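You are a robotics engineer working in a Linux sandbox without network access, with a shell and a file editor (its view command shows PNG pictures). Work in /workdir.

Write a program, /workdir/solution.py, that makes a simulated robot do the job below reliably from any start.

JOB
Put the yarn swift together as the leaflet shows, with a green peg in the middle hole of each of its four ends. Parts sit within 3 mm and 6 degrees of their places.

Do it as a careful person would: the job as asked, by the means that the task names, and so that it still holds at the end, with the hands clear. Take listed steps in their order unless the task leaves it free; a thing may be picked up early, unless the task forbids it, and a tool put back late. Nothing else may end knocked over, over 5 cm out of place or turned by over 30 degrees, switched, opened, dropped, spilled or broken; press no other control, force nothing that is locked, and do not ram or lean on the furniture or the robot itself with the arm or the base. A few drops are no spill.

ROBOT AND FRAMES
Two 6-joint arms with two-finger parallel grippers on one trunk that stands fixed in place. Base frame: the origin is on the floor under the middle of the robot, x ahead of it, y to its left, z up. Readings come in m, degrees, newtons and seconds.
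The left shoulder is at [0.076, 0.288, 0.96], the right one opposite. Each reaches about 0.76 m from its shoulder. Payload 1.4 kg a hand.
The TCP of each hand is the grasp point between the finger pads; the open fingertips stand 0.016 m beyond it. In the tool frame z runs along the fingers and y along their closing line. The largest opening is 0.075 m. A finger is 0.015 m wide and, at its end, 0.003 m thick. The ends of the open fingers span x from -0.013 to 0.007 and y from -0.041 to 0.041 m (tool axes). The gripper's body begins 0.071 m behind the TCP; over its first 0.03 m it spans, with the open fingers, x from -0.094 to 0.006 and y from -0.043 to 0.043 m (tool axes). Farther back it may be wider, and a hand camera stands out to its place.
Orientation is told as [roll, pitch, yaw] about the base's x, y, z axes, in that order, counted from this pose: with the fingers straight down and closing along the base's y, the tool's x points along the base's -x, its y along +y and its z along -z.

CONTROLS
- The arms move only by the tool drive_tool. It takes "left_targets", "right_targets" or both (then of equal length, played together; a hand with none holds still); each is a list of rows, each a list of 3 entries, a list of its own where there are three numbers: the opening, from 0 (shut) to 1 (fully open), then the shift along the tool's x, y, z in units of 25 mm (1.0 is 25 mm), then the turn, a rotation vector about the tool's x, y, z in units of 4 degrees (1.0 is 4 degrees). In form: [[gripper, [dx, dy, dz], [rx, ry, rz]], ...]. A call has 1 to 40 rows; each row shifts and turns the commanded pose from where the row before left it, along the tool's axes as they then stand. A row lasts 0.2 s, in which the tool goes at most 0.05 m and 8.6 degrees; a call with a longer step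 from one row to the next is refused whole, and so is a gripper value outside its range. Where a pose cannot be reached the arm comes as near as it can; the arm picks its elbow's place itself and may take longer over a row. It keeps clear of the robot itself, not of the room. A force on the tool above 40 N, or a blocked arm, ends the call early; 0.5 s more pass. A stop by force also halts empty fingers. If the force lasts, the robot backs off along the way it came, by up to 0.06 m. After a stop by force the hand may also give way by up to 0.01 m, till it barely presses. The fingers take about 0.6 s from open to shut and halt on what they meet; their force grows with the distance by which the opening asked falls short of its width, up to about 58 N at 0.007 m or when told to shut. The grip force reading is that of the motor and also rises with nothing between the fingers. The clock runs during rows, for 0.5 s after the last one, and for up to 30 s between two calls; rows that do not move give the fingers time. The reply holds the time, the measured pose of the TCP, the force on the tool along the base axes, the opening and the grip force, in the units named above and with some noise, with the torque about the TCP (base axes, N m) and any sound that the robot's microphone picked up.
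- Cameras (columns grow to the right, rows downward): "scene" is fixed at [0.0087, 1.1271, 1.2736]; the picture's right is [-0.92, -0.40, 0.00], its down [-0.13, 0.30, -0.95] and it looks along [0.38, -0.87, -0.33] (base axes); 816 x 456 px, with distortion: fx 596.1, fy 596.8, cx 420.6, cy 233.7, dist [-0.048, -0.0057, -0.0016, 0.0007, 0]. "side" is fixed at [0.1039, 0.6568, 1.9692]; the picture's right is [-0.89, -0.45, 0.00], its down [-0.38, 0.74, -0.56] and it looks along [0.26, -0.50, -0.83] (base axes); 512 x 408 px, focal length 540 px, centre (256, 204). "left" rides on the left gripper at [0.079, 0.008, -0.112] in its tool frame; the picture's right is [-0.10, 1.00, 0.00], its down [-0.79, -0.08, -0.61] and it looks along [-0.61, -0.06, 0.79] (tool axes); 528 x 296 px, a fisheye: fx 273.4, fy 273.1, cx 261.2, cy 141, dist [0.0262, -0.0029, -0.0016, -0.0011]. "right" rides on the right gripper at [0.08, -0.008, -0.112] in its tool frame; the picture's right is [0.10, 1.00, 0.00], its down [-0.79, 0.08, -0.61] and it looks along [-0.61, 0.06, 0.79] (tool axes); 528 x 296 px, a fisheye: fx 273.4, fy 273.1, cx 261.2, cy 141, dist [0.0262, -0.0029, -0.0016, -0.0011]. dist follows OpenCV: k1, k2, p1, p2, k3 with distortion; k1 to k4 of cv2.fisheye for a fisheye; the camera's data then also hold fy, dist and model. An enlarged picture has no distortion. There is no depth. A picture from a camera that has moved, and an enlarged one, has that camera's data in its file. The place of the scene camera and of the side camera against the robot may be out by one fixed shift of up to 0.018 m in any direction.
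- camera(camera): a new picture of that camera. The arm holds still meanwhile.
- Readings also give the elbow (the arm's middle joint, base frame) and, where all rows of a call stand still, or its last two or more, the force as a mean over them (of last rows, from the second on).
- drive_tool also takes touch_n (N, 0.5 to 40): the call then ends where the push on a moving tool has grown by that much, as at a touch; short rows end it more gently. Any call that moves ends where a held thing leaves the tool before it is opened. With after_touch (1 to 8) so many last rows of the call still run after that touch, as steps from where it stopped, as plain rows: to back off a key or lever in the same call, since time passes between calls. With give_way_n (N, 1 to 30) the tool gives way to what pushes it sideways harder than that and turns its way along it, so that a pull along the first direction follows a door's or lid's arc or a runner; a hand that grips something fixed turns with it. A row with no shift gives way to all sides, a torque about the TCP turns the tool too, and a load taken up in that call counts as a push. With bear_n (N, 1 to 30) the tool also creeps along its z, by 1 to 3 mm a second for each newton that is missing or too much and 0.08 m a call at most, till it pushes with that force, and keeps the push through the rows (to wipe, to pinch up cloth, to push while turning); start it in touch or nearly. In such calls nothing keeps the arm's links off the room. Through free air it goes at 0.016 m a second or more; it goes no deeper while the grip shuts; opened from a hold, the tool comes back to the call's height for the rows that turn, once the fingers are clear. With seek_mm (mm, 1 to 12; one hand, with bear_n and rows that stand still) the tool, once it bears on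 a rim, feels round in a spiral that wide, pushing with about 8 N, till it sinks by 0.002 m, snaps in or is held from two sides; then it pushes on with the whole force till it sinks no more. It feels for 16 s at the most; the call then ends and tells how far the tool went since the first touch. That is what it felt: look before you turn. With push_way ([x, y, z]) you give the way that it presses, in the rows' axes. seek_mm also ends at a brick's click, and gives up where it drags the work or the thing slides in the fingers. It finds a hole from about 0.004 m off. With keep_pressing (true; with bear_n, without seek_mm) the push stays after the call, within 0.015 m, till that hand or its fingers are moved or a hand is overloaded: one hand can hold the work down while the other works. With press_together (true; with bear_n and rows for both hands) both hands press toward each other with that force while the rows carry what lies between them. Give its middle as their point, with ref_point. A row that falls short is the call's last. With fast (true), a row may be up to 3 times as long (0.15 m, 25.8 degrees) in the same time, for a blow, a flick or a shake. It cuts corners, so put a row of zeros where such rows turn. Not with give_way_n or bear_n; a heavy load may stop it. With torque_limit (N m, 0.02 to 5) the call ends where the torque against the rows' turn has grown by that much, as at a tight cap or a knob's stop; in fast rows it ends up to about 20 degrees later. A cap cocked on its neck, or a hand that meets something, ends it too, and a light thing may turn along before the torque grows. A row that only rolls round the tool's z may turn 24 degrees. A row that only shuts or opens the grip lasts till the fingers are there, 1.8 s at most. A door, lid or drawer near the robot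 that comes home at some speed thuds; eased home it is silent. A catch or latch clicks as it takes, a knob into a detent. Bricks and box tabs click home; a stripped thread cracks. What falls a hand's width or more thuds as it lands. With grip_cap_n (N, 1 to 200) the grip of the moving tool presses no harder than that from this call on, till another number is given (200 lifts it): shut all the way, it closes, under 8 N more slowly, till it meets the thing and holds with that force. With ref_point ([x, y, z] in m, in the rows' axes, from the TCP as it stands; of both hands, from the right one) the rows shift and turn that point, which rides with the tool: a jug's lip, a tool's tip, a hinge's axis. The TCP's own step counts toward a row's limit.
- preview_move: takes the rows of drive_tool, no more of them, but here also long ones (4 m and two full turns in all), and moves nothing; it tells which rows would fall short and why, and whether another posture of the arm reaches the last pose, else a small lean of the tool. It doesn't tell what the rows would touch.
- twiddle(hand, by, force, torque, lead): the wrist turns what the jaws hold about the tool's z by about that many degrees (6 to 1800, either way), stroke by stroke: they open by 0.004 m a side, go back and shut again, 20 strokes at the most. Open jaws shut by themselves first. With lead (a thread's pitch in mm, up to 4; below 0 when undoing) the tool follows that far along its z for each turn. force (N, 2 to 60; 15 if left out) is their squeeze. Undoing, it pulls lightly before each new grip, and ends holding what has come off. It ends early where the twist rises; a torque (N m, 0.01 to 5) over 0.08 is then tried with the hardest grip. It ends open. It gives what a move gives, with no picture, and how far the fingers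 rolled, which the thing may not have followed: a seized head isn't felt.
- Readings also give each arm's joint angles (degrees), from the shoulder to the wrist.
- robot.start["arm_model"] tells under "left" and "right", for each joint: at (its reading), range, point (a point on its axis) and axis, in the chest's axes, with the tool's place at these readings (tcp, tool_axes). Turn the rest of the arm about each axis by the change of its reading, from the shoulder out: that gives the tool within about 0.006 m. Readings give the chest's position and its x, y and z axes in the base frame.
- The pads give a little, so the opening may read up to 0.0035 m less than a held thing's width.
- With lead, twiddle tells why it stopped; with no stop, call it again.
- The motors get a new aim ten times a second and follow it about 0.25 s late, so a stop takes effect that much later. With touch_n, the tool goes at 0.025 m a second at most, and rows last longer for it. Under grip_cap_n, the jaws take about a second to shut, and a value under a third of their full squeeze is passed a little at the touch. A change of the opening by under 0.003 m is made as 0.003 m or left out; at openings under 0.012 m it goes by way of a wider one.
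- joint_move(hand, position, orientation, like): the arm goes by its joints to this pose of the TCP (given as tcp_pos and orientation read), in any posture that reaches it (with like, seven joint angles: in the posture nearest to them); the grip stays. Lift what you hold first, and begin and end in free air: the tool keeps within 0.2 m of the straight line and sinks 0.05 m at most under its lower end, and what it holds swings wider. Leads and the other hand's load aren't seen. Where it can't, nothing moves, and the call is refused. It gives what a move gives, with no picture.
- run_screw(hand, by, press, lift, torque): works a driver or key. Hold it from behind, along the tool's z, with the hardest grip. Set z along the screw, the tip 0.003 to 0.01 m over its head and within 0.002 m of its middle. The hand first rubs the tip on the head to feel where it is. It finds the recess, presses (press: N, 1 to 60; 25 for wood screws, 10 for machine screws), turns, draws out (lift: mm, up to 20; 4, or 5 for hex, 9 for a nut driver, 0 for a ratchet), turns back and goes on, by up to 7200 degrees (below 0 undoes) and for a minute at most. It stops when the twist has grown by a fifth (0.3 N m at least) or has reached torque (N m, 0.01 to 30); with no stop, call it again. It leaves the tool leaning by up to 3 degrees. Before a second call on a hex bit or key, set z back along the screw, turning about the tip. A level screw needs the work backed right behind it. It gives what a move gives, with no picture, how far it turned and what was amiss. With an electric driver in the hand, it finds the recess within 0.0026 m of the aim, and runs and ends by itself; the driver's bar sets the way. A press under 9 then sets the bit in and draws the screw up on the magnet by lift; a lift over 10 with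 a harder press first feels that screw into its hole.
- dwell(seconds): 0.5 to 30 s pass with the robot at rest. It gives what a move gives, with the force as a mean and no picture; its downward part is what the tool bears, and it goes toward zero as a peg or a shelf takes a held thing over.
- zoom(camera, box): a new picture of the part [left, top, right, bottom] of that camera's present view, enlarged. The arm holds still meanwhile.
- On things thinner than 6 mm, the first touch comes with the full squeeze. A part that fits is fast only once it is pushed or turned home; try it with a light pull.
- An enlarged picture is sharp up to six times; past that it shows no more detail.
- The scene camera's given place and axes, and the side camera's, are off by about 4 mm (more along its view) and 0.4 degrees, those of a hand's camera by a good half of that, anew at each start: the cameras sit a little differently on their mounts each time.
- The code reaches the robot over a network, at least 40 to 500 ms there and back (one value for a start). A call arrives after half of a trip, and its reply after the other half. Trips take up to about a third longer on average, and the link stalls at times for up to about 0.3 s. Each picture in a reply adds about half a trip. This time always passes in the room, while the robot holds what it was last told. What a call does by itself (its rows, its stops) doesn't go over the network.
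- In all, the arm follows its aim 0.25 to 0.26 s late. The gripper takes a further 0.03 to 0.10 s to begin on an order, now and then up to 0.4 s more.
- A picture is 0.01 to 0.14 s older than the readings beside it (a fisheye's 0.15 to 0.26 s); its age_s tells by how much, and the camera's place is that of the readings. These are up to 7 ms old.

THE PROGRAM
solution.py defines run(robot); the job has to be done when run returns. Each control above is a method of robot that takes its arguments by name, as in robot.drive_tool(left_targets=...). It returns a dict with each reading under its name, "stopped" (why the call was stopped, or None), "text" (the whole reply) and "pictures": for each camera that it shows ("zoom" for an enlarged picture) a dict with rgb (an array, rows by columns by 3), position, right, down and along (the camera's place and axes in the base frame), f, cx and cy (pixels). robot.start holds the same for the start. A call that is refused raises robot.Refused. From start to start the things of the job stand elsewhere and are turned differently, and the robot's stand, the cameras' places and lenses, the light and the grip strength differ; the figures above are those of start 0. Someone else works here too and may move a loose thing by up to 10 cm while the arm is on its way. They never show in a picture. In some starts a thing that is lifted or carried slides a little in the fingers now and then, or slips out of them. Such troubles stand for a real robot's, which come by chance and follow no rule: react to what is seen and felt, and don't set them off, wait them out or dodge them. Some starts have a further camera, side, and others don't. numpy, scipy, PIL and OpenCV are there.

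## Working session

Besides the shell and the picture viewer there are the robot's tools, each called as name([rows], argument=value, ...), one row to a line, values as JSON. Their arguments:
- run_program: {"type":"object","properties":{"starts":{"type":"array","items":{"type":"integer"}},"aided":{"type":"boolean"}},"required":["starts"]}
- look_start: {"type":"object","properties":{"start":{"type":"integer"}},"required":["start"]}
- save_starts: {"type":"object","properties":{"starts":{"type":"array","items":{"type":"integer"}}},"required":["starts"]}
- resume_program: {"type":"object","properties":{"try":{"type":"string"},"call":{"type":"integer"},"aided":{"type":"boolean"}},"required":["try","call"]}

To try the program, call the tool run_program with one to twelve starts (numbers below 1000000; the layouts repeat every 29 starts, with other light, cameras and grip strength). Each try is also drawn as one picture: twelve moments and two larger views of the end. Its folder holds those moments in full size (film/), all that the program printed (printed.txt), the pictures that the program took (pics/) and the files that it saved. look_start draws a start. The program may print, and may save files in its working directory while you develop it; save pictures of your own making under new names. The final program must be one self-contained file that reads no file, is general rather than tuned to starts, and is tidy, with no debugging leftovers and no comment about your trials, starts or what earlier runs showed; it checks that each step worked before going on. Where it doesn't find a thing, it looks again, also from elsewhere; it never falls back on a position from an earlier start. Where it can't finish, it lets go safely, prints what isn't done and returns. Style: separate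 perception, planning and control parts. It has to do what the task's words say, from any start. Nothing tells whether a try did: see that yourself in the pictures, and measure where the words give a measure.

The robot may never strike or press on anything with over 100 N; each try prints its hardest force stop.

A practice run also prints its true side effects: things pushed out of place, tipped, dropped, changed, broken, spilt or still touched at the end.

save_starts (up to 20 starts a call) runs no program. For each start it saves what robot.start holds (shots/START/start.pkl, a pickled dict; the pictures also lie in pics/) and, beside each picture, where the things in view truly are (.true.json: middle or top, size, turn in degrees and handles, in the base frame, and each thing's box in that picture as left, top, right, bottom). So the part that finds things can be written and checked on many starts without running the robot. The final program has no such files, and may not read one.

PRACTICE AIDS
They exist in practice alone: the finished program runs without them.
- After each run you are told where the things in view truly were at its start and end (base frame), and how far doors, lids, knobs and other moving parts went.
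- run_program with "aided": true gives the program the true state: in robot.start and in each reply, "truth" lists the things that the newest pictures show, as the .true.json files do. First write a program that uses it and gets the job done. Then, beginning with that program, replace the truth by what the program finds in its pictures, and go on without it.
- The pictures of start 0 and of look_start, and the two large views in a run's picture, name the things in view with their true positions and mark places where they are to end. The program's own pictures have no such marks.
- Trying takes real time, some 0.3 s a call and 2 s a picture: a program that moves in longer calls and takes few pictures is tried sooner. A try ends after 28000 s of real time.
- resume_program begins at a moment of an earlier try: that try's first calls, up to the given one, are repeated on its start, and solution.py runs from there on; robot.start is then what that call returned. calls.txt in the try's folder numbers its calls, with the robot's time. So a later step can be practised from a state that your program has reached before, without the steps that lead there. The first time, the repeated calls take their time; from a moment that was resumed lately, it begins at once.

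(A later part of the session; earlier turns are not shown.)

```bash
cd /workdir; sed -n 1,420p src/b_perception.py
```

```text
# ======================================================================================
# Perception
# ======================================================================================

GRIPPER_GREY = 0.25     # the fingers' brightness where the table's is 1
SURE_SUPPORT, FARTHEST_VIEW = 0.76, 0.85    # what it takes to believe in a thing at first sight
NEAR_VIEW = 0.55        # from within which a thing's place is told well
MAP_STEP = 0.002
MAP_X, MAP_Y = np.arange(0.15, 0.95, MAP_STEP), np.arange(-0.75, 0.75, MAP_STEP)


def ramp(values, zero, one):
    return np.clip((values - zero) / (one - zero), 0, 1)


def likeness(rgb, colour):
    """How much each white-balanced pixel looks like the colour class, from 0 to 1."""
    logs = np.log(np.maximum(rgb, 0) + 0.01)
    red, blue, light = logs[..., 0] - logs[..., 1], logs[..., 2] - logs[..., 1], rgb[..., 1]
    if colour == WOOD:
        return ramp(blue, -0.1, -0.25) * ramp(red, -0.1, 0.03) * ramp(red + 0.35 * blue, 0.2, 0.12) \
            * ramp(light, 0.2, 0.35)
    if colour == DARK:
        return ramp(red, 0.05, 0.18) * ramp(red + 0.35 * blue, 0.04, 0.11) * ramp(light, 0.8, 0.55)
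    if colour == GREEN:
        return ramp(red, -0.15, -0.35) * ramp(blue, -0.03, -0.15)
    if colour == SHADED:
        return np.maximum(likeness(rgb, GREEN), ramp(light, 0.34, 0.24))
    if colour == SLATE:
        return ramp(blue - red, -0.2, -0.05) * ramp(red, -0.35, -0.2) * ramp(light, 0.8, 0.6)
    grey = ramp(np.hypot(red, blue), 0.22, 0.12)
    return grey * ramp(light, 0.25, 0.5) if colour == WHITE else grey * ramp(light, 1.0, 0.5)


def likenesses(rgb, colours):
    """The likeness of each column of pixels to its own colour class."""
    like = np.zeros(rgb.shape[:2])
    for colour in set(colours):
        like[:, colours == colour] = likeness(rgb[:, colours == colour], colour)
    return like


def whiteness(rgb):
    """Like the white class, but only where it is well lit."""
    return likeness(rgb, WHITE) * ramp(rgb[..., 1], 0.55, 0.9)


def camera_pose(shot):
    axes = np.array([shot["right"], shot["down"], shot["along"]]).T
    left, _, right = np.linalg.svd(axes)
    return rigid(left @ right, shot["position"])


class Picture:
    """An enlarged, distortion-free picture of a hand camera, placed in the room."""

    def __init__(self, shot, mount, tool, doubt, opening, gains=None):
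        self.tool, self.pose, self.doubt = tool, tool @ mount, doubt
        self.focal, self.centre = shot["f"], np.array([shot["cx"], shot["cy"]]) - 0.5
        raw = cv2.GaussianBlur(shot["rgb"].astype(np.float32), (0, 0), 0.6)
        self.size = np.array(raw.shape[1::-1])
        gripper = np.zeros(raw.shape[:2], np.uint8)
        for hull in gripper_hulls(opening):
            outline = np.clip(self.project(carry(tool, hull))[0], -1e5, 1e5)
            cv2.fillConvexPoly(gripper, cv2.convexHull(outline.round().astype(np.int32)), 1)
        self.gains = self._white_balance(raw, gripper) if gains is None else gains
        self.rgb = raw * self.gains
        margin = 2 * int(0.012 * self.focal) + 1
        self.clear = 1.0 - cv2.dilate(gripper, np.ones((margin, margin), np.uint8)).astype(np.float32)

    @staticmethod
    def _white_balance(raw, gripper):
        """Gains that make the grey fingers neutral and the brightest wide grey surface 1."""
        fingers = raw[cv2.erode(gripper, np.ones((25, 25), np.uint8)) > 0]
        fingers = fingers[fingers[:, 1] <= np.percentile(fingers[:, 1], 70)]
        gains = GRIPPER_GREY / np.median(fingers, axis=0)
        seen = (raw * gains)[(gripper == 0) & (whiteness(raw * gains) > 0.5)]
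        if len(seen) > 0.1 * gripper.size:
            gains = gains / np.percentile(seen[:, 1], 70)
        return gains.astype(np.float32)

    @property
    def eye(self):
        return self.pose[:3, 3]

    def moved(self, motion):
        other = copy.copy(self)
        other.tool, other.pose = motion @ self.tool, motion @ self.pose
        return other

    def project(self, points):
        """Pixels and depths of points of the room."""
        local = (points - self.eye) @ self.pose[:3, :3]
        depth = local[..., 2]
        return local[..., :2] / np.maximum(depth, 0.005)[..., None] * self.focal + self.centre, depth

    def remoteness(self, point):
        """How far a point seems to shift over the table for each radian that the camera errs."""
        sight = self.eye - point
        return np.linalg.norm(sight) / max(unit(sight)[2], 0.4)

    def sample(self, image, pixels):
        pixels = pixels.astype(np.float32)
        return cv2.remap(image, pixels[..., 0], pixels[..., 1], cv2.INTER_LINEAR)

    def shows(self, points, border=2.0):
        pixels, depth = self.project(points)
        inside = (depth > 0.02) & np.all((pixels > border) & (pixels < self.size - 1 - border), axis=-1)
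        return inside & (self.sample(self.clear, pixels[None])[0] > 0.99)

    def from_above(self, image, height):
        """The image laid on the level plane at this height, and where the plane is in view."""
        x, y = np.meshgrid(MAP_X, MAP_Y, indexing="ij")
        pixels, depth = self.project(np.stack([x, y, np.full_like(x, height)], axis=-1))
        seen = (self.sample(self.clear, pixels) > 0.99) & (depth > 0.02)
        return self.sample(image.astype(np.float32), pixels), seen.astype(np.float32)


@dataclass
class Item:
    """A part at a pose; spread tells how far it may be from there."""
    shape: Shape
    pose: np.ndarray
    spread: np.ndarray = field(default_factory=lambda: spread(5, 3, 2, 4))
    held: bool = False
    pivot: np.ndarray = field(default_factory=lambda: np.zeros(3))  # the point that it would turn about
    support: float = 0.0    # the share of its outline that the picture bears out
    merit: float = 0.0      # edge points borne out around its middle, less those that are not
    seen: int = 0           # outline points in view
    remoteness: float = 0.0     # of the view that it was seen in
    leaning: np.ndarray = None  # the further step, in its own axes, that the picture alone asks for
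    doubt: np.ndarray = None    # the covariance of that step

    @property
    def place(self):
        return self.pose[:3, 3]

    @property
    def reach(self):
        """How far from the item's edges to look for those of the picture."""
        if self.held:
            return 1.6 * self.spread[2]
        return np.clip(1.6 * self.spread[1], 0.004, 0.03 if self.shape is BOARD else 0.014 if self.shape.boxes else 0.01)

    @property
    def found(self):
        return self.seen >= 25 and self.support >= 0.55

    def moved(self, motion):
        return replace(self, pose=motion @ self.pose)


def nearest_gap(points, things):
    return min([item.shape.distance(carry(inverse(item.pose), points)).min() for item in things], default=1.0)


def visible_edges(picture, item, scene):
    """The item's edge samples that the picture should show, with a flag for outline edges."""
    eye = carry(inverse(item.pose), picture.eye)
    edges = item.shape.outline(eye)
    sight = unit(eye - edges["point"])
    one, other = (edges["face"] * sight).sum(axis=1), (edges["other_face"] * sight).sum(axis=1)
    outline = (one * other < 0) & ~edges["hole"]
    steep = np.minimum(one, other) > np.where(edges["colour"] == SHADED, 0.08, 0.3)
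    keep = np.where(edges["hole"], one > 0.15, outline | steep)
    keep &= picture.shows(carry(item.pose, edges["point"]))
    edges, outline = edges[keep], outline[keep]
    lifted = edges["point"] + 0.0002 * (edges["face"] + edges["other_face"])
    lifted[edges["hole"]] += 0.002 * edges["face"][edges["hole"]]
    keep = np.ones(len(edges), bool)
    for body in scene:
        local = inverse(body.pose)
        keep &= ~body.shape.hides(carry(local @ item.pose, lifted), carry(local, picture.eye))
    return edges[keep], outline[keep]


def edge_frames(picture, pose, edges):
    """Each edge sample's pixel, its direction there, and the outward direction across it."""
    points, rotation = carry(pose, edges["point"]), pose[:3, :3]
    pixels = picture.project(points)[0]
    along = unit(picture.project(points + 1e-4 * edges["tangent"] @ rotation.T)[0] - pixels)
    outward = np.where(edges["hole"][:, None], edges["other_face"], edges["face"] + edges["other_face"])
    lean = picture.project(points + 1e-4 * outward @ rotation.T)[0] - pixels
    across = along[:, ::-1] * (1, -1)
    return pixels, along, across * np.where((across * lean).sum(axis=1) < 0, -1, 1)[:, None]


def slide(picture, items, scene, reach=0.024):
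    """How well the items' outlines show at best, and the motion over the table that brings them there."""
    samples = []
    for item in items:
        edges, outline = visible_edges(picture, item, scene)
        edges = edges[(outline | edges["hole"]) & (edges["colour"] == item.shape.colour)]
        samples.append((edges, carry(item.pose, edges["point"]), edge_frames(picture, item.pose, edges)[2]))
    edges, points, across = (np.concatenate(part) for part in zip(*samples))
    if len(edges) < 10:
        return 0.0, np.eye(4)
    edges, points, across = (part[::1 + len(part) // 120] for part in (edges, points, across))
    steps = np.arange(-reach, reach + 0.001, 0.002)
    shifts = np.array(list(itertools.product(steps, steps, [0.0])))
    best = (-1.0, None)
    for yaw in np.arange(-6, 6.1, 1.5) if items[0].shape.boxes else [0.0]:
        turned = swayed(items[0].place, np.radians([0, 0, 0, 0, 0, yaw]))
        pixels = picture.project(carry(turned, points) + shifts[:, None])[0]
        inner, outer = (picture.sample(picture.rgb, pixels + way * across) for way in (-2.5, 2.5))
        lighter = inner.mean(axis=2) - outer.mean(axis=2)
        contrast = np.linalg.norm(inner - outer, axis=2) / (0.15 + np.minimum(inner, outer).mean(axis=2))
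        kind = np.where(edges["hole"], lighter > 0, 1.3 - likenesses(outer, edges["colour"]))
        score = np.sqrt(np.minimum(contrast, 0.4)) * kind * likenesses(inner, edges["colour"])
        score = (score * picture.sample(picture.clear, pixels)).mean(axis=1)
        score *= 1 - 0.15 * np.linalg.norm(shifts, axis=1) / reach - 0.01 * abs(yaw)
        if score.max() > best[0]:
            best = score.max(), shift(*shifts[score.argmax()]) @ turned
    return best


@dataclass
class Match:
    """Edge samples of a part, each with the picture's edge that was found for it."""
    edges: np.ndarray
    outline: np.ndarray     # whether the sample is on the part's outline
    targets: np.ndarray     # pixels
    across: np.ndarray
    valid: np.ndarray
    likeness: np.ndarray    # of the pixels on the part's side
    contrast: np.ndarray


def match_edges(picture, pose, edges, outline, reach):
    """For each edge sample, the best fitting image edge within reach pixels across it."""
    pixels, along, across = edge_frames(picture, pose, edges)
    steps = np.arange(-reach - 2, reach + 2.01, 0.5)
    track = pixels[:, None] + steps[:, None] * across[:, None]
    colours = sum(picture.sample(picture.rgb, track + side * along[:, None]) for side in (-1, 0, 1)) / 3
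    clear = picture.sample(picture.clear, track) > 0.99
    like = likenesses(colours.swapaxes(0, 1), edges["colour"]).T
    slope = np.linalg.norm(colours[:, 2:] - colours[:, :-2], axis=2)[:, 2:-2]
    light = colours.mean(axis=2)
    inner, outer = like[:, :-8], like[:, 8:]
    darker = light[:, :-8] - light[:, 8:]
    kind = np.where(outline[:, None], 1.15 - outer, 0.3)
    kind[(outline & (edges["colour"] == SHADED))[:, None] & (outer > 0.5)] = 0.0
    kind = np.where(edges["hole"][:, None], darker > 0, kind) * (inner + 0.05)
    here = slope[:, 1:-1]
    contrast = here / (0.15 + np.minimum(light[:, :-8], light[:, 8:]))
    peak = (here >= slope[:, :-2]) & (here >= slope[:, 2:]) & (contrast > 0.035) & clear[:, 4:-4]
    score = peak * np.sqrt(contrast) * kind * np.exp(-(steps[4:-4] / reach)**2)
    best, rows = score.argmax(axis=1), np.arange(len(edges))
    before, at, after = (slope[rows, best + k] for k in range(3))
    offset = steps[best + 4] + 0.25 * (before - after) / np.minimum(before - 2 * at + after, -1e-9)
    valid = (score[rows, best] > 0) & (abs(offset) < reach + 1)
    targets = pixels + np.where(valid, offset, 0)[:, None] * across
    return Match(edges, outline, targets, across, valid, inner[rows, best], contrast[rows, best])


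def edge_equations(picture, points, match):
    """Pixel misses, and how they change as each point moves through the room."""
    (pixels, depth), targets, across = picture.project(points), match.targets, match.across
    slant = (pixels - picture.centre) / picture.focal
    gradient = np.c_[across, -(across * slant).sum(axis=1)] * (picture.focal / depth)[:, None]
    return ((pixels - targets) * across).sum(axis=1), gradient @ picture.pose[:3, :3].T


def lever(pose, points, gradient):
    return np.c_[gradient @ pose[:3, :3], np.cross(points - pose[:3, 3], gradient) @ pose[:3, :3]]


def shared_errors(match, points):
    """Ways in which many edge samples err alike, one to a column, each at its usual size in pixels.

    Blur and shadow shift whole edges, above all those on the table, and a peg's flats alter its girth.
    """
    edges = match.edges
    kinds = edges["kind"][:, None] == np.unique(edges["kind"])
    on_table = points[:, 2] < TABLE + 0.002
    girth = (edges["colour"] == GREEN) & (abs(edges["tangent"][:, 2]) > 0.9)
    return np.c_[kinds * np.where(on_table, 0.6, 0.25)[:, None], 0.25 * match.outline, girth]


def fit(picture, items, others=()):
    """Moves the camera and the items, each within its doubt, until their edges match.

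    Others only hide things. Returns the corrected picture and the moved items.
    """
    prior = block_diag(np.linalg.inv(picture.doubt), *[np.diag(item.spread**-2) for item in items])
    state = np.zeros(len(prior))

    def placed():
        sway = swayed(picture.tool[:3, 3], state[:6])
        return picture.moved(sway), [
            replace(item, pose=(sway if item.held else np.eye(4)) @ item.pose @ swayed(item.pivot, own),
                    support=0.0, seen=0)
            for item, own in zip(items, state[6:].reshape(-1, 6))]

    widest = np.array([item.reach * picture.focal / np.linalg.norm(item.place - picture.eye)
                       for item in items]).clip(3, 40)
    for radii in np.round(np.vstack([widest, np.geomspace(widest, 2, 6), np.full(len(items), 2)])):
        view, current = placed()
        matches, evidence = {}, {}
        for k, item in enumerate(current):
            edges, outline = visible_edges(view, item, current + list(others))
            if len(edges):
                matches[k] = match_edges(view, item.pose, edges, outline, radii[k])
        for _ in range(3):
            normal, pull = prior.copy(), -prior @ state
            for k, match in matches.items():
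                points = carry(current[k].pose, match.edges["point"])
                miss, gradient = edge_equations(view, points, match)
                rows = np.c_[lever(shift(*view.tool[:3, 3]), points, gradient) * (0 if items[k].held else -1),
                             lever(current[k].pose @ shift(*items[k].pivot), points, gradient)]
                scale = max(0.5, radii[k] / 4)
                weight = match.valid / (1 + (miss / scale)**2)**1.5 / (4 * scale**2)
                shared = shared_errors(match, points)
                felt = shared.T * weight
                weighted = rows.T * weight - (felt @ rows).T @ np.linalg.solve(felt @ shared + np.eye(len(felt)), felt)
                columns = np.r_[:6, 6 * k + 6:6 * k + 12]
                normal[np.ix_(columns, columns)] += weighted @ rows
                pull[columns] -= weighted @ miss
                evidence[k] = weighted[6:] @ rows[:, 6:], -weighted[6:] @ miss
            state = state + np.linalg.solve(normal, pull)
            view, current = placed()
    view.doubt = np.linalg.inv(normal)[:6, :6]
    for k, (information, pull) in evidence.items():
        current[k].doubt = np.linalg.inv(information + np.diag(spread(50, 50, 30, 30)**-2))
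        current[k].leaning = current[k].doubt @ pull
        judge(view, current[k], matches[k])
    return view, current


def judge(picture, item, match):
    """Notes how well the picture bears the item out, by its weaker kind of edges."""
    edges = match.edges
    near = match.valid & (abs(edge_equations(picture, carry(item.pose, edges["point"]), match)[0]) < 1.2)
    coloured = match.likeness > 0.25
    good = near & (coloured | (match.contrast > 0.12) | (edges["colour"] == STEEL))
    telling = match.outline | edges["hole"]
    lengthwise = abs(edges["tangent"][:, np.subtract(*item.shape.bounds()).argmin()]) > 0.9999
    shares = [good[group].mean() for group in (telling & lengthwise, telling & ~lengthwise) if group.sum() >= 8]
    item.support = (0.7 * min(shares, default=0.0) + 0.3 * max(shares, default=0.0)) \
        * ramp((good & coloured).sum() / max(good.sum(), 1), 0.05, 0.3)
    item.seen = int(telling.sum())
    item.remoteness = picture.remoteness(item.place)
    middle = abs(edges["point"][:, 0]) < 0.021
    item.merit = (good & middle).sum() - 2.0 * (telling & middle & ~good).sum()


def peaks(score, threshold, gap, count):
    """Map cells of the best scores, at least gap apart."""
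    score, found = score.copy(), []
    while len(found) < count and score.max() > threshold:
        i, j = np.unravel_index(score.argmax(), score.shape)
        found.append((i, j))
        cv2.circle(score, (int(j), int(i)), int(gap / MAP_STEP), -1.0, -1)
    return found


def spot_slabs(picture, like, length, width, height, count=4):
    """Level poses at which a rectangle of this likeness and size may lie, best first."""
    like, seen = picture.from_above(like, height)
    evidence = cv2.resize((2 * like - 1) * seen, None, fx=0.5, fy=0.5, interpolation=cv2.INTER_AREA)
    rows, columns = evidence.shape
    side = int(np.hypot(rows, columns)) + 1
    inner = [int(size / MAP_STEP / 4) * 2 + 1 for size in (length, width)]
    outer = [inner[0] + 10, inner[1] + 6]
    best, best_yaw = np.full(evidence.shape, -1, np.float32), np.zeros(evidence.shape)
    for yaw in range(-90, 90, 3):
        warp = cv2.getRotationMatrix2D((columns / 2, rows / 2), -yaw, 1)
        warp[:, 2] += (side / 2 - columns / 2, side / 2 - rows / 2)
        turned = cv2.warpAffine(evidence, warp, (side, side))
        core, whole = (cv2.boxFilter(turned, -1, tuple(size[::-1]), normalize=False) for size in (inner, outer))
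        ring = np.prod(outer) - np.prod(inner)
        score = 0.6 * core / np.prod(inner) - 0.4 * (whole - core) / ring
        score = cv2.warpAffine(score, warp, (columns, rows), flags=cv2.INTER_LINEAR | cv2.WARP_INVERSE_MAP)
        best_yaw[score > best], best = yaw, np.maximum(score, best)
    best = cv2.resize(best, None, fx=2, fy=2, interpolation=cv2.INTER_CUBIC)
    return [level(MAP_X[i], MAP_Y[j], height, best_yaw[i // 2, j // 2])
            for i, j in peaks(best, 0.35, max(0.03, width), count)]


def spot_discs(picture, height, count=4):
    """Level poses at which a white ring with a dark hole may lie, best first."""
    light, seen = picture.from_above(np.log(picture.rgb[..., 1] + 0.05), height)
    white = picture.from_above(whiteness(picture.rgb), height)[0]
    radius = np.hypot(*np.mgrid[-18:19, -18:19]) * MAP_STEP

    def mean(image, near, far):
        kernel = ((radius >= near) & (radius <= far)).astype(np.float32)
        return cv2.filter2D(image, -1, kernel / kernel.sum())

    face = mean(light, 0.009, 0.019)
    blotchy = np.sqrt(np.maximum(mean(light**2, 0.009, 0.019) - face**2, 0))
    score = np.minimum(face - mean(light, 0, 0.003), 0.5) + np.minimum(face - mean(light, 0.027, 0.034), 0.3)
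    score = (score - 3 * blotchy) * (mean(white * seen, 0.009, 0.019) > 0.8) * seen
    return [level(MAP_X[i], MAP_Y[j], height) for i, j in peaks(score, 0.12, 0.03, count)]


def spot_pegs(picture, height, count=6):
    """Poses at which a peg may stand with its shoulder at this height, best first."""
    green = likeness(picture.rgb, GREEN)

    def layer(z):
        like, seen = picture.from_above(green, height + z)
        return cv2.blur((2 * like - 1) * seen, (5, 5))

    body = np.mean([layer(z) for z in np.linspace(0.005, PEG_LENGTH - 0.005, 6)], axis=0)
    ends = np.mean([layer(z) for z in (-0.022, -0.014, PEG_LENGTH + 0.014)], axis=0)
    return [level(MAP_X[i], MAP_Y[j], height) for i, j in peaks(0.7 * body - 0.3 * ends, 0.55, 0.04, count)]


def spot(picture, shape):
    """Guesses at where things of this shape are in the picture."""
    if shape is BOARD:
        like = np.max([likeness(picture.rgb, colour) for colour in (SLATE, WOOD, DARK, GREEN)], axis=0)
        return [Item(shape, pose, spread(100, 1, 0.3, 15))
                for pose in spot_slabs(picture, like, *BOARD_SIZE[:2], TABLE + BOARD_SIZE[2], count=3)]
    if shape is DISC:
        return [Item(shape, raised(pose, -DISC_HEIGHT / 2), spread(100, 4, 4, 0.01))
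                for pose in spot_discs(picture, TABLE + 0.016)]
    if shape is SEATED_PEG:
        return [Item(shape, pose, spread(100, 1, 1, 0.01))
```

```bash
cd /workdir; sed -n 420,790p src/b_perception.py; cat dev/z_debug.py
```

```text
        return [Item(shape, pose, spread(100, 1, 1, 0.01))
                for height in (SOCKET_TOP, 2 * BAR_HEIGHT + DISC_HEIGHT) for pose in spot_pegs(picture, TABLE + height)]
    if shape is PEG:
        poses = spot_slabs(picture, likeness(picture.rgb, GREEN), PEG_LENGTH, 2 * PEG_RADIUS, TABLE + 0.011)
        return [Item(shape, pose @ turn("z", yaw) @ LYING @ shift(z=-PEG_LENGTH / 2), spread((5, 100), 100, (10, 4), 0.01))
                for pose in poses for yaw in (0, 180)]
    length = 2 * shape.bounds()[1][0]
    return [Item(shape, raised(pose, -0.005), spread(100, 8, (0.5, 2), 15))
            for pose in spot_slabs(picture, likeness(picture.rgb, shape.colour), length, BAR_WIDTH, TABLE + 0.022)]


PEGS = ("first peg", "second peg", "third peg", "fourth peg")
BOARDS = ("one board", "other board")
FEET, ARMS = ("base", "cross foot"), ("lower arm", "upper arm")
STAND = (*FEET, "disc")
SHAPES = {**dict.fromkeys(BOARDS, BOARD), "base": BASE, "cross foot": FOOT, "lower arm": LOWER_ARM,
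          "upper arm": UPPER_ARM_BAR, **dict.fromkeys(PEGS, SEATED_PEG), "disc": DISC}
TWINS = {BASE: FOOT, FOOT: BASE, LOWER_ARM: UPPER_ARM_BAR, UPPER_ARM_BAR: LOWER_ARM}


class Scene:
    """Where the things were last seen."""

    def __init__(self):
        self.things = {}
        self.lost = {}      # where things were last known to be before they went missing
        self.built = {}     # the parts of the swift so far, each with its place on the base
        self.swift = None   # the base's pose, as all the parts on its pin tell it
        self.spin = 0.0     # how far the arms have turned on the pin
        self.sockets = []   # those that pegs were taken from
        self.helper = []    # the hand that steadies the swift, while it does

    def besides(self, *names):
        return [item for name, item in self.things.items() if name not in names] + self.sockets + self.helper

    def boards(self):
        return [self.things[name] for name in BOARDS if name in self.things]

    def obstacles(self, *names):
        """The things but these, and the room that the seated pegs would sweep if the arms turned."""
        pegs = [self.place_of(name) for name in PEGS if name in self.built]
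        sweep = [Item(PEGS_SWEEP, level(*self.swift[:2, 3], pose[2, 3])) for pose in pegs[:1]]
        return self.besides(*names) + sweep

    def place_of(self, name):
        return self.swift @ turn("z", 0.0 if name in STAND else self.spin) @ self.built[name]

    def expected(self, name):
        """The thing as remembered; set exactly level if it seems to rest as it should."""
        item = self.things[name]
        if item.held:
            return item
        if item.shape is PEG:
            return Item(PEG, item.pose, spread((2, 5), 5, (4, 2), 0.01))
        x, y, z = item.place
        on_board = nearest_gap([(x, y, TABLE + 0.003)], self.boards()) < 0
        if item.shape is BOARD:
            rest, lean = TABLE + BOARD_SIZE[2], 0.4
        elif item.shape is DISC:
            rest, lean = TABLE + on_board * BOARD_SIZE[2] + DISC_HEIGHT / 2, 0.3
        elif item.shape.boxes:
            rest, lean = TABLE + on_board * RAIL_TOP + BAR_HEIGHT / 2, 0.1
        else:
            rest, lean = TABLE + SOCKET_TOP, 1.2
        yaw = 3 if item.shape.boxes else 0.01
        if name in self.built:
            rocks = name not in STAND and "upper arm" in self.built
            return Item(item.shape, self.place_of(name), spread(3, 0.4, max(lean, 1.0 * rocks), yaw))
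        if lean_of(item.pose) < 2.5 and z < rest + 0.005:
            return Item(item.shape, level(x, y, rest, yaw_of(item.pose)), spread(5, 0.4, lean, yaw))
        return Item(item.shape, item.pose, spread(5, 3, (1, 2) if item.shape.boxes else 3, yaw))

    def update(self, items, unsure=()):
        """Remembers the items; hidden parts of the swift follow those that were seen."""
        self.things.update(items)
        on_pin = {name: items[name] for name in self.built if name in items and name not in (*PEGS, *unsure)}
        if not on_pin:
            return

        def turned(names):
            turns = [wrap(yaw_of(on_pin[name].pose) - yaw_of(self.place_of(name)), 180)
                     for name in names if name in on_pin]
            return np.mean(turns) if turns else 0.0

        weights = [item.pose[:2, :2] @ np.linalg.inv(item.doubt)[:2, :2] @ item.pose[:2, :2].T
                   for item in on_pin.values()]
        centre = np.linalg.solve(sum(weights), sum(w @ item.place[:2] for w, item in zip(weights, on_pin.values())))
        self.swift = level(*centre, self.swift[2, 3], yaw_of(self.swift) + turned(FEET))
        self.spin += turned(ARMS)
        self.arrange(set(self.built) - set(items))

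    def settle(self, name):
        self.things[name] = replace(self.things[name], pose=self.expected(name).pose)

    def reorient(self, name, spin):
        """Turns a part's frame about its axis, by an angle that leaves the part looking the same."""
        self.things[name] = replace(self.things[name], pose=self.things[name].pose @ turn("z", spin))
        if name in self.built:
            self.built[name] = self.built[name] @ turn("z", spin)

    def arrange(self, names):
        for name in names:
            self.things[name] = replace(self.things[name], pose=self.place_of(name))


class Reckoning:
    """A Kalman filter over both arms' errors and the things' places (x, y and yaw).

    A thing seen from two postures shows how the arm errs, and that in turn corrects the places
    of all the things that this arm has seen.
    """
    ARM_DOUBT = np.array([0.5, 0.8, 0.8, 4, 2, 4, 2.5, 2.5, 2.5, 25, 25, 25, 1, 1, 1, 0.3, 0.2, 0.2])
    TIP_DOUBT = 0.004       # the readings are much truer in position than in orientation
    PLANAR = [0, 1, 5]
    UNKNOWN, RESTLESS = spread(100, 0, 0, 30)[PLANAR], spread(0.7, 0, 0, 0.3)[PLANAR]

    def __init__(self, arms, scene):
        self.arms, self.scene = arms, scene
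        self.joints = {arm.side: np.zeros(6) for arm in arms}
        blocks = {arm.side: self._arm_doubt(arm) for arm in arms}
        blocks.update(dict.fromkeys(SHAPES, np.diag(self.UNKNOWN**2)))
        self.covariance = block_diag(*blocks.values())
        ends = np.cumsum([len(block) for block in blocks.values()])
        self.slots = {name: np.arange(end - len(blocks[name]), end) for name, end in zip(blocks, ends)}

    def _arm_doubt(self, arm):
        doubt = np.diag(self.ARM_DOUBT**2)
        slope = arm.sensitivity(shift(*ARM_ROOT[arm.side] + (0.38, 0, -0.1)) @ pointing(10))[:3]
        gain = doubt @ slope.T @ np.linalg.inv(slope @ doubt @ slope.T + self.TIP_DOUBT**2 * np.eye(3))
        return doubt - gain @ slope @ doubt

    def _fade(self, slots, kept, sizes):
        self.covariance[slots] *= kept
        self.covariance[:, slots] *= kept
        self.covariance[slots, slots] += np.square(sizes)

    def forget(self, name):
        self._fade(self.slots[name], 0.0, self.UNKNOWN)

    def expect(self, arm, read):
        """The tool's likely true pose at a new reading, and the covariance of that."""
        joints, slots = joints_of(arm.side, read)[0], self.slots[arm.side]
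        kept = 0.98 * np.exp(-np.linalg.norm(joints - self.joints[arm.side]) / 60)
        sway = self.ARM_DOUBT[arm.SWAY] * (1 + (arm.joint_errors(read)[2] / 12)**2)
        self._fade(slots[arm.SWAY], kept, sway * np.sqrt(1 - kept**2))
        arm.errors[arm.SWAY] *= kept
        self.joints[arm.side] = joints
        slope = arm.sensitivity(read)
        doubt = slope @ self.covariance[np.ix_(slots, slots)] @ slope.T
        return arm.true_pose(read), doubt + np.diag(spread(0.1, 0.1, 0.01, 0.01)**2)

    def learn(self, arm, read, tool, items, guesses):
        """Takes in items as a picture with the tool at this pose shows them, and as they were expected."""
        guesses = dict(guesses)
        for name, item in sorted(items.items(), key=lambda pair: pair[1].remoteness):
            built = name in self.scene.built
            if item.held or item.shape is PEG or built and name in PEGS:
                continue
            mark = "base" if built else name
            self._fade(self.slots[mark], 1.0, self.RESTLESS)
            for moved in (False, True):
                if moved:
                    self.forget(mark)
                seen = item.moved(arm.true_pose(read) @ inverse(tool))
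                change = self._update(*self._surprise(arm, read, mark, seen, guesses[name], built and name in ARMS))
                if change is not None:
                    self._apply(change, guesses)
                    break

    def _surprise(self, arm, read, mark, seen, guess, spins):
        """How the thing as seen differs from the guess: the difference, its slope and its noise."""
        axes = block_diag(seen.pose[:3, :3], seen.pose[:3, :3])
        loose = guess.spread.copy()
        loose[self.PLANAR] = 0.0005, 0.0005, 0.003 if seen.shape.boxes and not spins else 1.0
        lever = np.eye(6)
        lever[:3, 3:] = np.cross(np.eye(3), seen.place - arm.true_pose(read)[:3, 3]).T
        slope = np.zeros((6, len(self.covariance)))
        slope[:, self.slots[arm.side]] = -lever @ arm.sensitivity(read)
        slope[self.PLANAR, self.slots[mark]] = 1.0
        return (sway_between(guess.pose, seen.pose) + axes @ seen.leaning, slope,
                axes @ (seen.doubt + np.diag(loose**2)) @ axes.T)

    def _update(self, surprise, slope, noise):
        """The change that explains the surprise, or None if that is beyond belief."""
        weight = np.linalg.inv(slope @ self.covariance @ slope.T + noise)
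        if surprise @ weight @ surprise > 25:
            return None
        gain = self.covariance @ slope.T @ weight
        self.covariance -= gain @ slope @ self.covariance
        self.covariance = (self.covariance + self.covariance.T) / 2
        return gain @ surprise

    def _apply(self, change, guesses):
        def motion(mark, pivot):
            x, y, yaw = change[self.slots[mark]]
            return swayed(pivot, (x, y, 0, 0, 0, yaw))

        scene = self.scene
        for arm in self.arms:
            arm.errors += change[self.slots[arm.side]]
        swift = motion("base", scene.swift[:3, 3]) if scene.built else None
        for things in (scene.things, guesses):
            for name, item in things.items():
                things[name] = item.moved(swift if name in scene.built else motion(name, item.place))
        if scene.built:
            scene.swift = swift @ scene.swift


class Sighting:
    """What one picture shows: the items found in it, and its camera as corrected by them."""

    def __init__(self, picture, scene):
        self.picture, self.scene, self.items = picture, scene, {}

    def _cover(self, names):
        things = {**self.scene.things, **self.items}
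        return [item for name, item in things.items() if name not in names and item.shape is not BOARD] + self.scene.helper

    def _accept(self, picture, items):
        motion = picture.pose @ inverse(self.picture.pose)
        self.items = {**{name: item.moved(motion) for name, item in self.items.items()}, **items}
        self.picture = picture

    def in_view(self, item):
        return self.picture.shows(carry(item.pose, item.shape.edges["point"])).mean()

    def confirm(self, guesses, unsure=()):
        """Fits the guesses together and keeps those that the picture bears out."""
        guesses = {name: item for name, item in guesses.items() if self.in_view(item) > 0.1}
        swift = [name for name in self.scene.built if name in guesses]
        loose = [[name] for name, item in guesses.items()
                 if name not in swift and not item.held and item.shape is not BOARD]
        guesses.update({name: self._better_hold(name, item) for name, item in guesses.items() if item.held})
        for group in [swift] * bool(swift) + loose:
            others = self._cover(guesses) + [item for name, item in guesses.items() if name not in group]
            guesses.update(zip(group, self._better_start([guesses[name] for name in group], others)))
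        for name in set(unsure) & set(guesses):
            guess, others = guesses[name], self._cover(guesses) + [guesses[other] for other in guesses if other != name]
            wide = replace(guess, spread=guess.spread * (3, 3, 2, 2, 2, 2))
            starts = [wide.moved(shift(z=height)) for height in (0.0, 0.006, 0.012)]
            guesses[name] = self._best_of(guess, starts, others)
        while guesses:
            picture, items = fit(self.picture, list(guesses.values()), self._cover(guesses))
            found = {name: item for name, item in zip(guesses, items) if item.found}
            if len(found) == len(guesses):
                return self._accept(picture, found)
            guesses = {name: guesses[name] for name in found}

    def _better_start(self, guesses, others):
        """The guesses as they are, or shifted over the table together if that fits better."""
        motion = slide(self.picture, guesses, guesses + others)[1]
        slid = [guess.moved(motion) for guess in guesses]
        distance, angle = apart(guesses[0].pose, slid[0].pose)
        if distance < 0.003 and angle < 1:
            return guesses

        def borne_out(start):
            items = fit(self.picture, start, others)[1]
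            return sum(item.support * item.seen for item in items) / (10 + sum(item.seen for item in items))

        return max(guesses, slid, key=borne_out)

    def _better_hold(self, name, guess):
        """The guess at a held part, allowing for it to have pivoted or slid between the fingers."""
        tool, others = self.picture.tool, self._cover([name])
        loose = replace(guess, spread=guess.spread * (2, 2, 4, 2, 2, 2))
        starts = [loose.moved(shift(z=-sink) @ tool @ turn("y", pivot) @ inverse(tool))
                  for pivot in (0, 4, -4, 8, -8, 13, -13, 19, -19, 26, -26) for sink in (0.0, 0.006, 0.012)]
        return self._best_of(guess, starts, others)

    def _best_of(self, guess, starts, others):
        """The guess, at the pose of the first fit that is well borne out, or else of the best nearby."""
        def worth(item):
            distance, angle = apart(guess.pose, item.pose)
            return item.found * (item.support - 5 * distance - 0.003 * angle) * np.sqrt(item.seen)

        best = guess
        for count, start in enumerate([guess, *starts]):
            best = max(best, fit(self.picture, [start], others)[1][0], key=worth)
            if best.support > max(0.78, 0.94 - 0.08 * count):
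                break
        return replace(guess, pose=best.pose)

    def find_swift(self):
        """Puts the scene's swift where the picture shows it, however it was shifted or its arms spun."""
        scene = self.scene
        stand, rotor = ([name for name in scene.built if (name in STAND) == low] for low in (True, False))

        def best_motion(names, centres, widest, reach):
            items, pivot = [scene.expected(name) for name in names], scene.swift[:3, 3]
            trials = []
            for centre, yaw in itertools.product(centres, np.arange(-widest, widest + 1, 12)):
                jump = swayed(pivot, (*centre[:2] - pivot[:2], 0, 0, 0, np.radians(yaw)))
                moved = [item.moved(jump) for item in items]
                score, motion = slide(self.picture, moved, moved + self._cover(names), reach)
                trials.append((score * (1 - abs(yaw) / 900), motion @ jump))
            return max(trials, key=lambda trial: trial[0])[1]

        top = scene.things[(rotor or stand)[0]]
        likely = spot_slabs(self.picture, likeness(self.picture.rgb, top.shape.colour),
                            2 * top.shape.bounds()[1][0], BAR_WIDTH, top.place[2] + BAR_HEIGHT / 2)
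        centres = [pose[:3, 3] for pose in [scene.swift, *likely]
                   if np.linalg.norm((pose - scene.swift)[:2, 3]) < 0.16
                   and all(np.linalg.norm(pose[:2, 3] - item.place[:2]) > 0.03 for item in self._cover(scene.built)
                           if not item.held)]
        scene.swift = best_motion(rotor or stand, centres, 180 if set(rotor) & set(PEGS) else 84, 0.012) @ scene.swift
        scene.arrange(scene.built)
        if rotor:
            scene.swift, scene.spin = scene.swift @ turn("z", scene.spin), 0.0
            yaw = yaw_of(best_motion(stand, [scene.swift[:3, 3]], 84, 0.002))
            scene.swift, scene.spin = scene.swift @ turn("z", yaw), -yaw
            scene.arrange(scene.built)

    def is_twin(self, name, item):
        """Whether the middle of this bar looks more like that of its look-alike."""
        if item.shape not in TWINS:
            return False
        twin = Item(TWINS[item.shape], item.pose, spread(1, 1, 0.3, 0.3))
        own = replace(twin, shape=item.shape)
        merits = [fit(self.picture, [guess], self._cover([name]))[1][0].merit for guess in (own, twin)]
        return merits[1] >= merits[0]

    def in_line(self, first, second):
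        """Whether one of two things hides the other's middle."""
        return any(front.shape.hides(carry(inverse(front.pose) @ back.pose, [np.mean(back.shape.bounds(), axis=0)]),
                                     carry(inverse(front.pose), self.picture.eye))[0]
                   for front, back in ((first, second), (second, first)))

    def _tilts(self):
        """The picture with its camera as told and, while that is in much doubt, tilted either way."""
        sizes, axes = np.linalg.eigh(self.picture.doubt[3:5, 3:5])
        step = np.r_[0, 0, 0, np.sqrt(sizes[-1]) * axes[:, -1], 0]
        counts = (0, 1, -1, 2, -2) if sizes[-1] > np.radians(2)**2 else (0,)
        return [self.picture.moved(swayed(self.picture.tool[:3, 3], count * step)) for count in counts]

    def discover(self, name):
        """Searches the whole picture for a thing; returns whether it is there."""
        shape = SHAPES[name]
        best = (SURE_SUPPORT - 0.1 * (shape is DISC), None)     # the disc is as light as the table
        taken = [item for other, item in {**self.scene.things, **self.items}.items()
                 if other != name and item.shape.colour == shape.colour]
        gap = 0.15 if shape is BOARD else 0.025 if shape.boxes else 0.05
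        for picture in self._tilts():
            for guess in spot(picture, shape) + (spot(picture, PEG) if name in self.scene.lost and name in PEGS else []):
                trial = copy.copy(self)
                trial._accept(picture, {})
                if picture.remoteness(guess.place) > FARTHEST_VIEW or trial.in_view(guess) < 0.4 \
                        or any(np.linalg.norm(guess.place[:2] - other.place[:2]) < gap for other in taken):
                    continue
                trial.confirm({name: guess})
                item = trial.items.get(name)
                if trial.picture is not picture and item.support > best[0] and trial._plainly_shows(name, taken):
                    best = item.support, trial
            if best[0] > 0.92:
                break
        if best[1]:
            self.picture, self.items = best[1].picture, best[1].items
        return bool(best[1])

    def _plainly_shows(self, name, alike):
        """Whether enough of a thing is in view to tell it from its look-alikes."""
        item = self.items[name]
        return self.in_view(item) > (0.5 if item.shape is BOARD else 0.7) and self.picture.shows(item.place[None])[0] \
            and not any(self.in_line(item, other) for other in alike) and not self.is_twin(name, item)


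# ---- development tracing (not part of the final program)
import pickle as _pickle, time as _time, traceback as _tb, io as _io, base64 as _b64, zlib as _zl
_LOG = open("trace.txt", "w")
_REC, _LOOKS = [], {}
_STATE = dict(call=0, t=0.0, last={})
def _p(*a): print(*a, file=_LOG, flush=True)
def _f(v, n=1): return "[" + " ".join(f"{x:.{n}f}" for x in np.ravel(v)) + "]"
def _d(a, b):
    e = untwist(inverse(a) @ b); return _f(e[:3] * 1000) + _f(np.degrees(e[3:]))
class _Robot:
    def __init__(self, robot): self._r, self.start, self.Refused = robot, robot.start, robot.Refused
    def __getattr__(self, name):
        def call(**kw):
            r = getattr(self._r, name)(**kw)
            _STATE["call"] += 1; _STATE["t"] = r.get("time_s", _STATE["t"]); _STATE["last"] = r
            keep = {k: v for k, v in r.items() if k not in ("pictures", "text", "arm_model")}
            keep["pictures"] = {c: {k: v for k, v in p.items() if k != "rgb"} for c, p in (r.get("pictures") or {}).items()}
            _REC.append((name, kw, keep))
            for line in r.get("text", "").splitlines():
                if "sound" in line or "heard" in line or "stopped" in line or "short" in line: _p("   !!", _STATE["call"], line[:200])
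            return r
        return call
def _dumps(obj):
    names = {id(v): k for k, v in globals().items() if isinstance(v, Shape) or isinstance(v, type) and v.__module__ == Shape.__module__}
    class P(_pickle.Pickler):
        def persistent_id(s, o): return "robot" if isinstance(o, _Robot) else names.get(id(o))
    f = _io.BytesIO(); P(f, 4).dump(obj); return _zl.compress(f.getvalue())
def _loads(blob, robot):
    class U(_pickle.Unpickler):
        def persistent_load(s, k): return robot if k == "robot" else globals()[k]
    return U(_io.BytesIO(_zl.decompress(blob))).load()
def _wrap(cls, name, before=None, after=None):
    inner = getattr(cls, name)
    def outer(self, *a, **k):
        if before: before(self, *a, **k)
        out = inner(self, *a, **k)
        if after: after(self, out, *a, **k)
        return out
    setattr(cls, name, outer)
_SHORT = {"one board": "B1", "other board": "B2", "base": "ba", "cross foot": "ft", "lower arm": "lo", "upper arm": "up", "disc": "di",
          "first peg": "p1", "second peg": "p2", "third peg": "p3", "fourth peg": "p4"}
_TRUE = {"base": "swift base", "cross foot": "dark cross foot", "disc": "bearing disc", "lower arm": "swift arm", "upper arm": "swift arm"}
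def _off(name, item):
    c = [t["centre"][:2] for t in _STATE["last"].get("truth") or [] if t["name"].endswith(_TRUE.get(name) or ("yarn peg" if "peg" in name else "board"))]
    return min((item.place[:2] - np.array(x) for x in c), key=np.linalg.norm) * 1000 if c else None
def _mis(self, step):
    m = Misfit.of(self.scene.things[step.name], self.seat(step))
    return f"h{1000 * m.height:.1f} m{_f(1000 * (turn('z', 180 - yaw_of(self.hand.pose))[:2, :2] @ m.miss))} l{m.lean:.1f} t{m.twist:.1f}"
def _looked(self, seen, *a, **k):
    th, step = self.scene.things, _STATE.get("step")
    s = " ".join(f"{_SHORT.get(n, n)}{min(99, th[n].support * 100):.0f}" for n in th if n in seen)
    offs = [o for o in (_off(n, th[n]) for n in seen) if o is not None]
    if offs: s += " W" + _f(np.median(offs, axis=0), 0)
    if step and step.name in seen and self.scene.swift is not None:
        if self.load or k.get("unsure"): s += " " + _mis(self, step)
        if self.load and step.name in PEGS: s += f" above{1000 * Misfit.of(th[step.name], self.level_seat(step)).height:.1f}"
        if self.load and apart(self.load.pose, inverse(self.load.plan.grip.tool))[1] > 2.5: s += " hand" + _d(inverse(self.load.plan.grip.tool), self.load.pose)
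        if not self.load and not k.get("unsure") and "plan" in _STATE: s += " grasp" + _d(th[step.name].pose, self.hand.pose @ inverse(_STATE["plan"].grip.tool))
    if "lower arm" in self.scene.built and abs(self.scene.spin) > 1: s += f" spin{self.scene.spin:.1f}"
    if k.get("swift_lost"): s += " SWIFT" + _f(self.scene.swift[:2, 3], 3) + f"y{yaw_of(self.scene.swift):.0f}"
    if k.get("missing"):
        s += "\n      " + " ".join(f"{_SHORT[n]}{_f(th[n].place, 3)}y{yaw_of(th[n].pose):.0f}l{lean_of(th[n].pose):.1f}" for n in k["missing"] if n in th)
    _p(f"  #{_STATE['call']} {self.hand.side[0]} {s}")
def _looking(self, *a, **k): _LOOKS[_STATE["call"] + 1] = _dumps((self, a, k, _STATE.get("step")))
_wrap(Workplace, "look", before=_looking, after=_looked)
def _taking(self, name, plan, *a, **k):
    _STATE["plan"] = plan
    _p(f"TAKE {name} #{_STATE['call']} t={_STATE['t']} {plan.arm.side} tilt {lean_of(plan.grip.tool):.0f} x{plan.grip.tool[0,3]*1000:.0f} spins {plan.spin} {plan.seat_spin} cost {plan.cost:.0f} at {_f(self.scene.things[name].place, 3)}")
_wrap(Builder, "take", before=_taking)
def _performing(self, step):
    _STATE.update(step=step); _STATE.pop("plan", None)
    if step.name not in self.scene.built:
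        _LOOKS[-_STATE["call"]] = _dumps((self, (), {}, step))
        _p(f"STEP {step.name} #{_STATE['call']} seat {_f(self.seat(step)[:3,3],3)} yaw {yaw_of(self.seat(step)):.0f} errors", *[_f(a.errors[:6]) + _f(a.errors[9:12], 0) for a in self.arms])
_wrap(Builder, "perform", before=_performing)
for _n in ("search", "search_swift", "survey", "dive", "sink", "plug_in", "let_go", "recover", "lose", "drag", "set_down", "steady"):
    _wrap(Builder, _n, before=lambda self, *a, _n=_n, **k: _p("   >", _n, *[_f(1000 * (x[:3, 3] if x.ndim == 2 else x)) if isinstance(x, np.ndarray) else _f(1000 * x.way) + _f(lean_of(x.tool)) if isinstance(x, Drag) else f"{x.arm.side} tilt {lean_of(x.grip.tool):.0f} spin {x.spin}" if isinstance(x, Transfer) else x for x in a if not isinstance(x, Step)]))
_wrap(Hand, "stir", after=lambda self, out, r: _p(f"    stir {1000 * r:.1f}"))
_wrap(Hand, "press", after=lambda self, out, point, force: _p(f"    press {force:.0f}"))
_wrap(Hand, "nudge", after=lambda self, out, *a, **k: _p(f"     nudge err{_f((self.pose - a[0])[:3, 3] * 1000)} lag{_f(self.lag[:3] * 1000)} F{_f(_STATE['last'][self.side + '_force'], 0)} w{self.opening*1000:.1f}"))
_wrap(Hand, "set_opening", after=lambda self, out, o: _p(f"     jaw {o*1000:.0f} -> {self.opening*1000:.1f}"))
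def print(*a, _print=print, **k):
    _print(*a, **k)
    if "file" not in k: _p("SAID", *a)
_run, _RESUME = run, None
def run(robot):
    t0 = _time.time(); wrapped = _Robot(robot)
    if _RESUME:
        state = _loads(_b64.b64decode(_RESUME), wrapped)[0]
        Builder.__init__ = lambda self, robot: vars(self).update(vars(state))
        vars(state).setdefault("helper", None); vars(state.scene).setdefault("helper", [])
    try: _run(wrapped)
    except Exception:
        _p(_tb.format_exc()); raise
    finally:
        _p(f"END real {_time.time() - t0:.0f}s cpu {_time.process_time():.0f}s calls {_STATE['call']}")
        _pickle.dump(dict(start=robot.start, calls=_REC, looks=_LOOKS), open("rec.pkl", "wb"))
```

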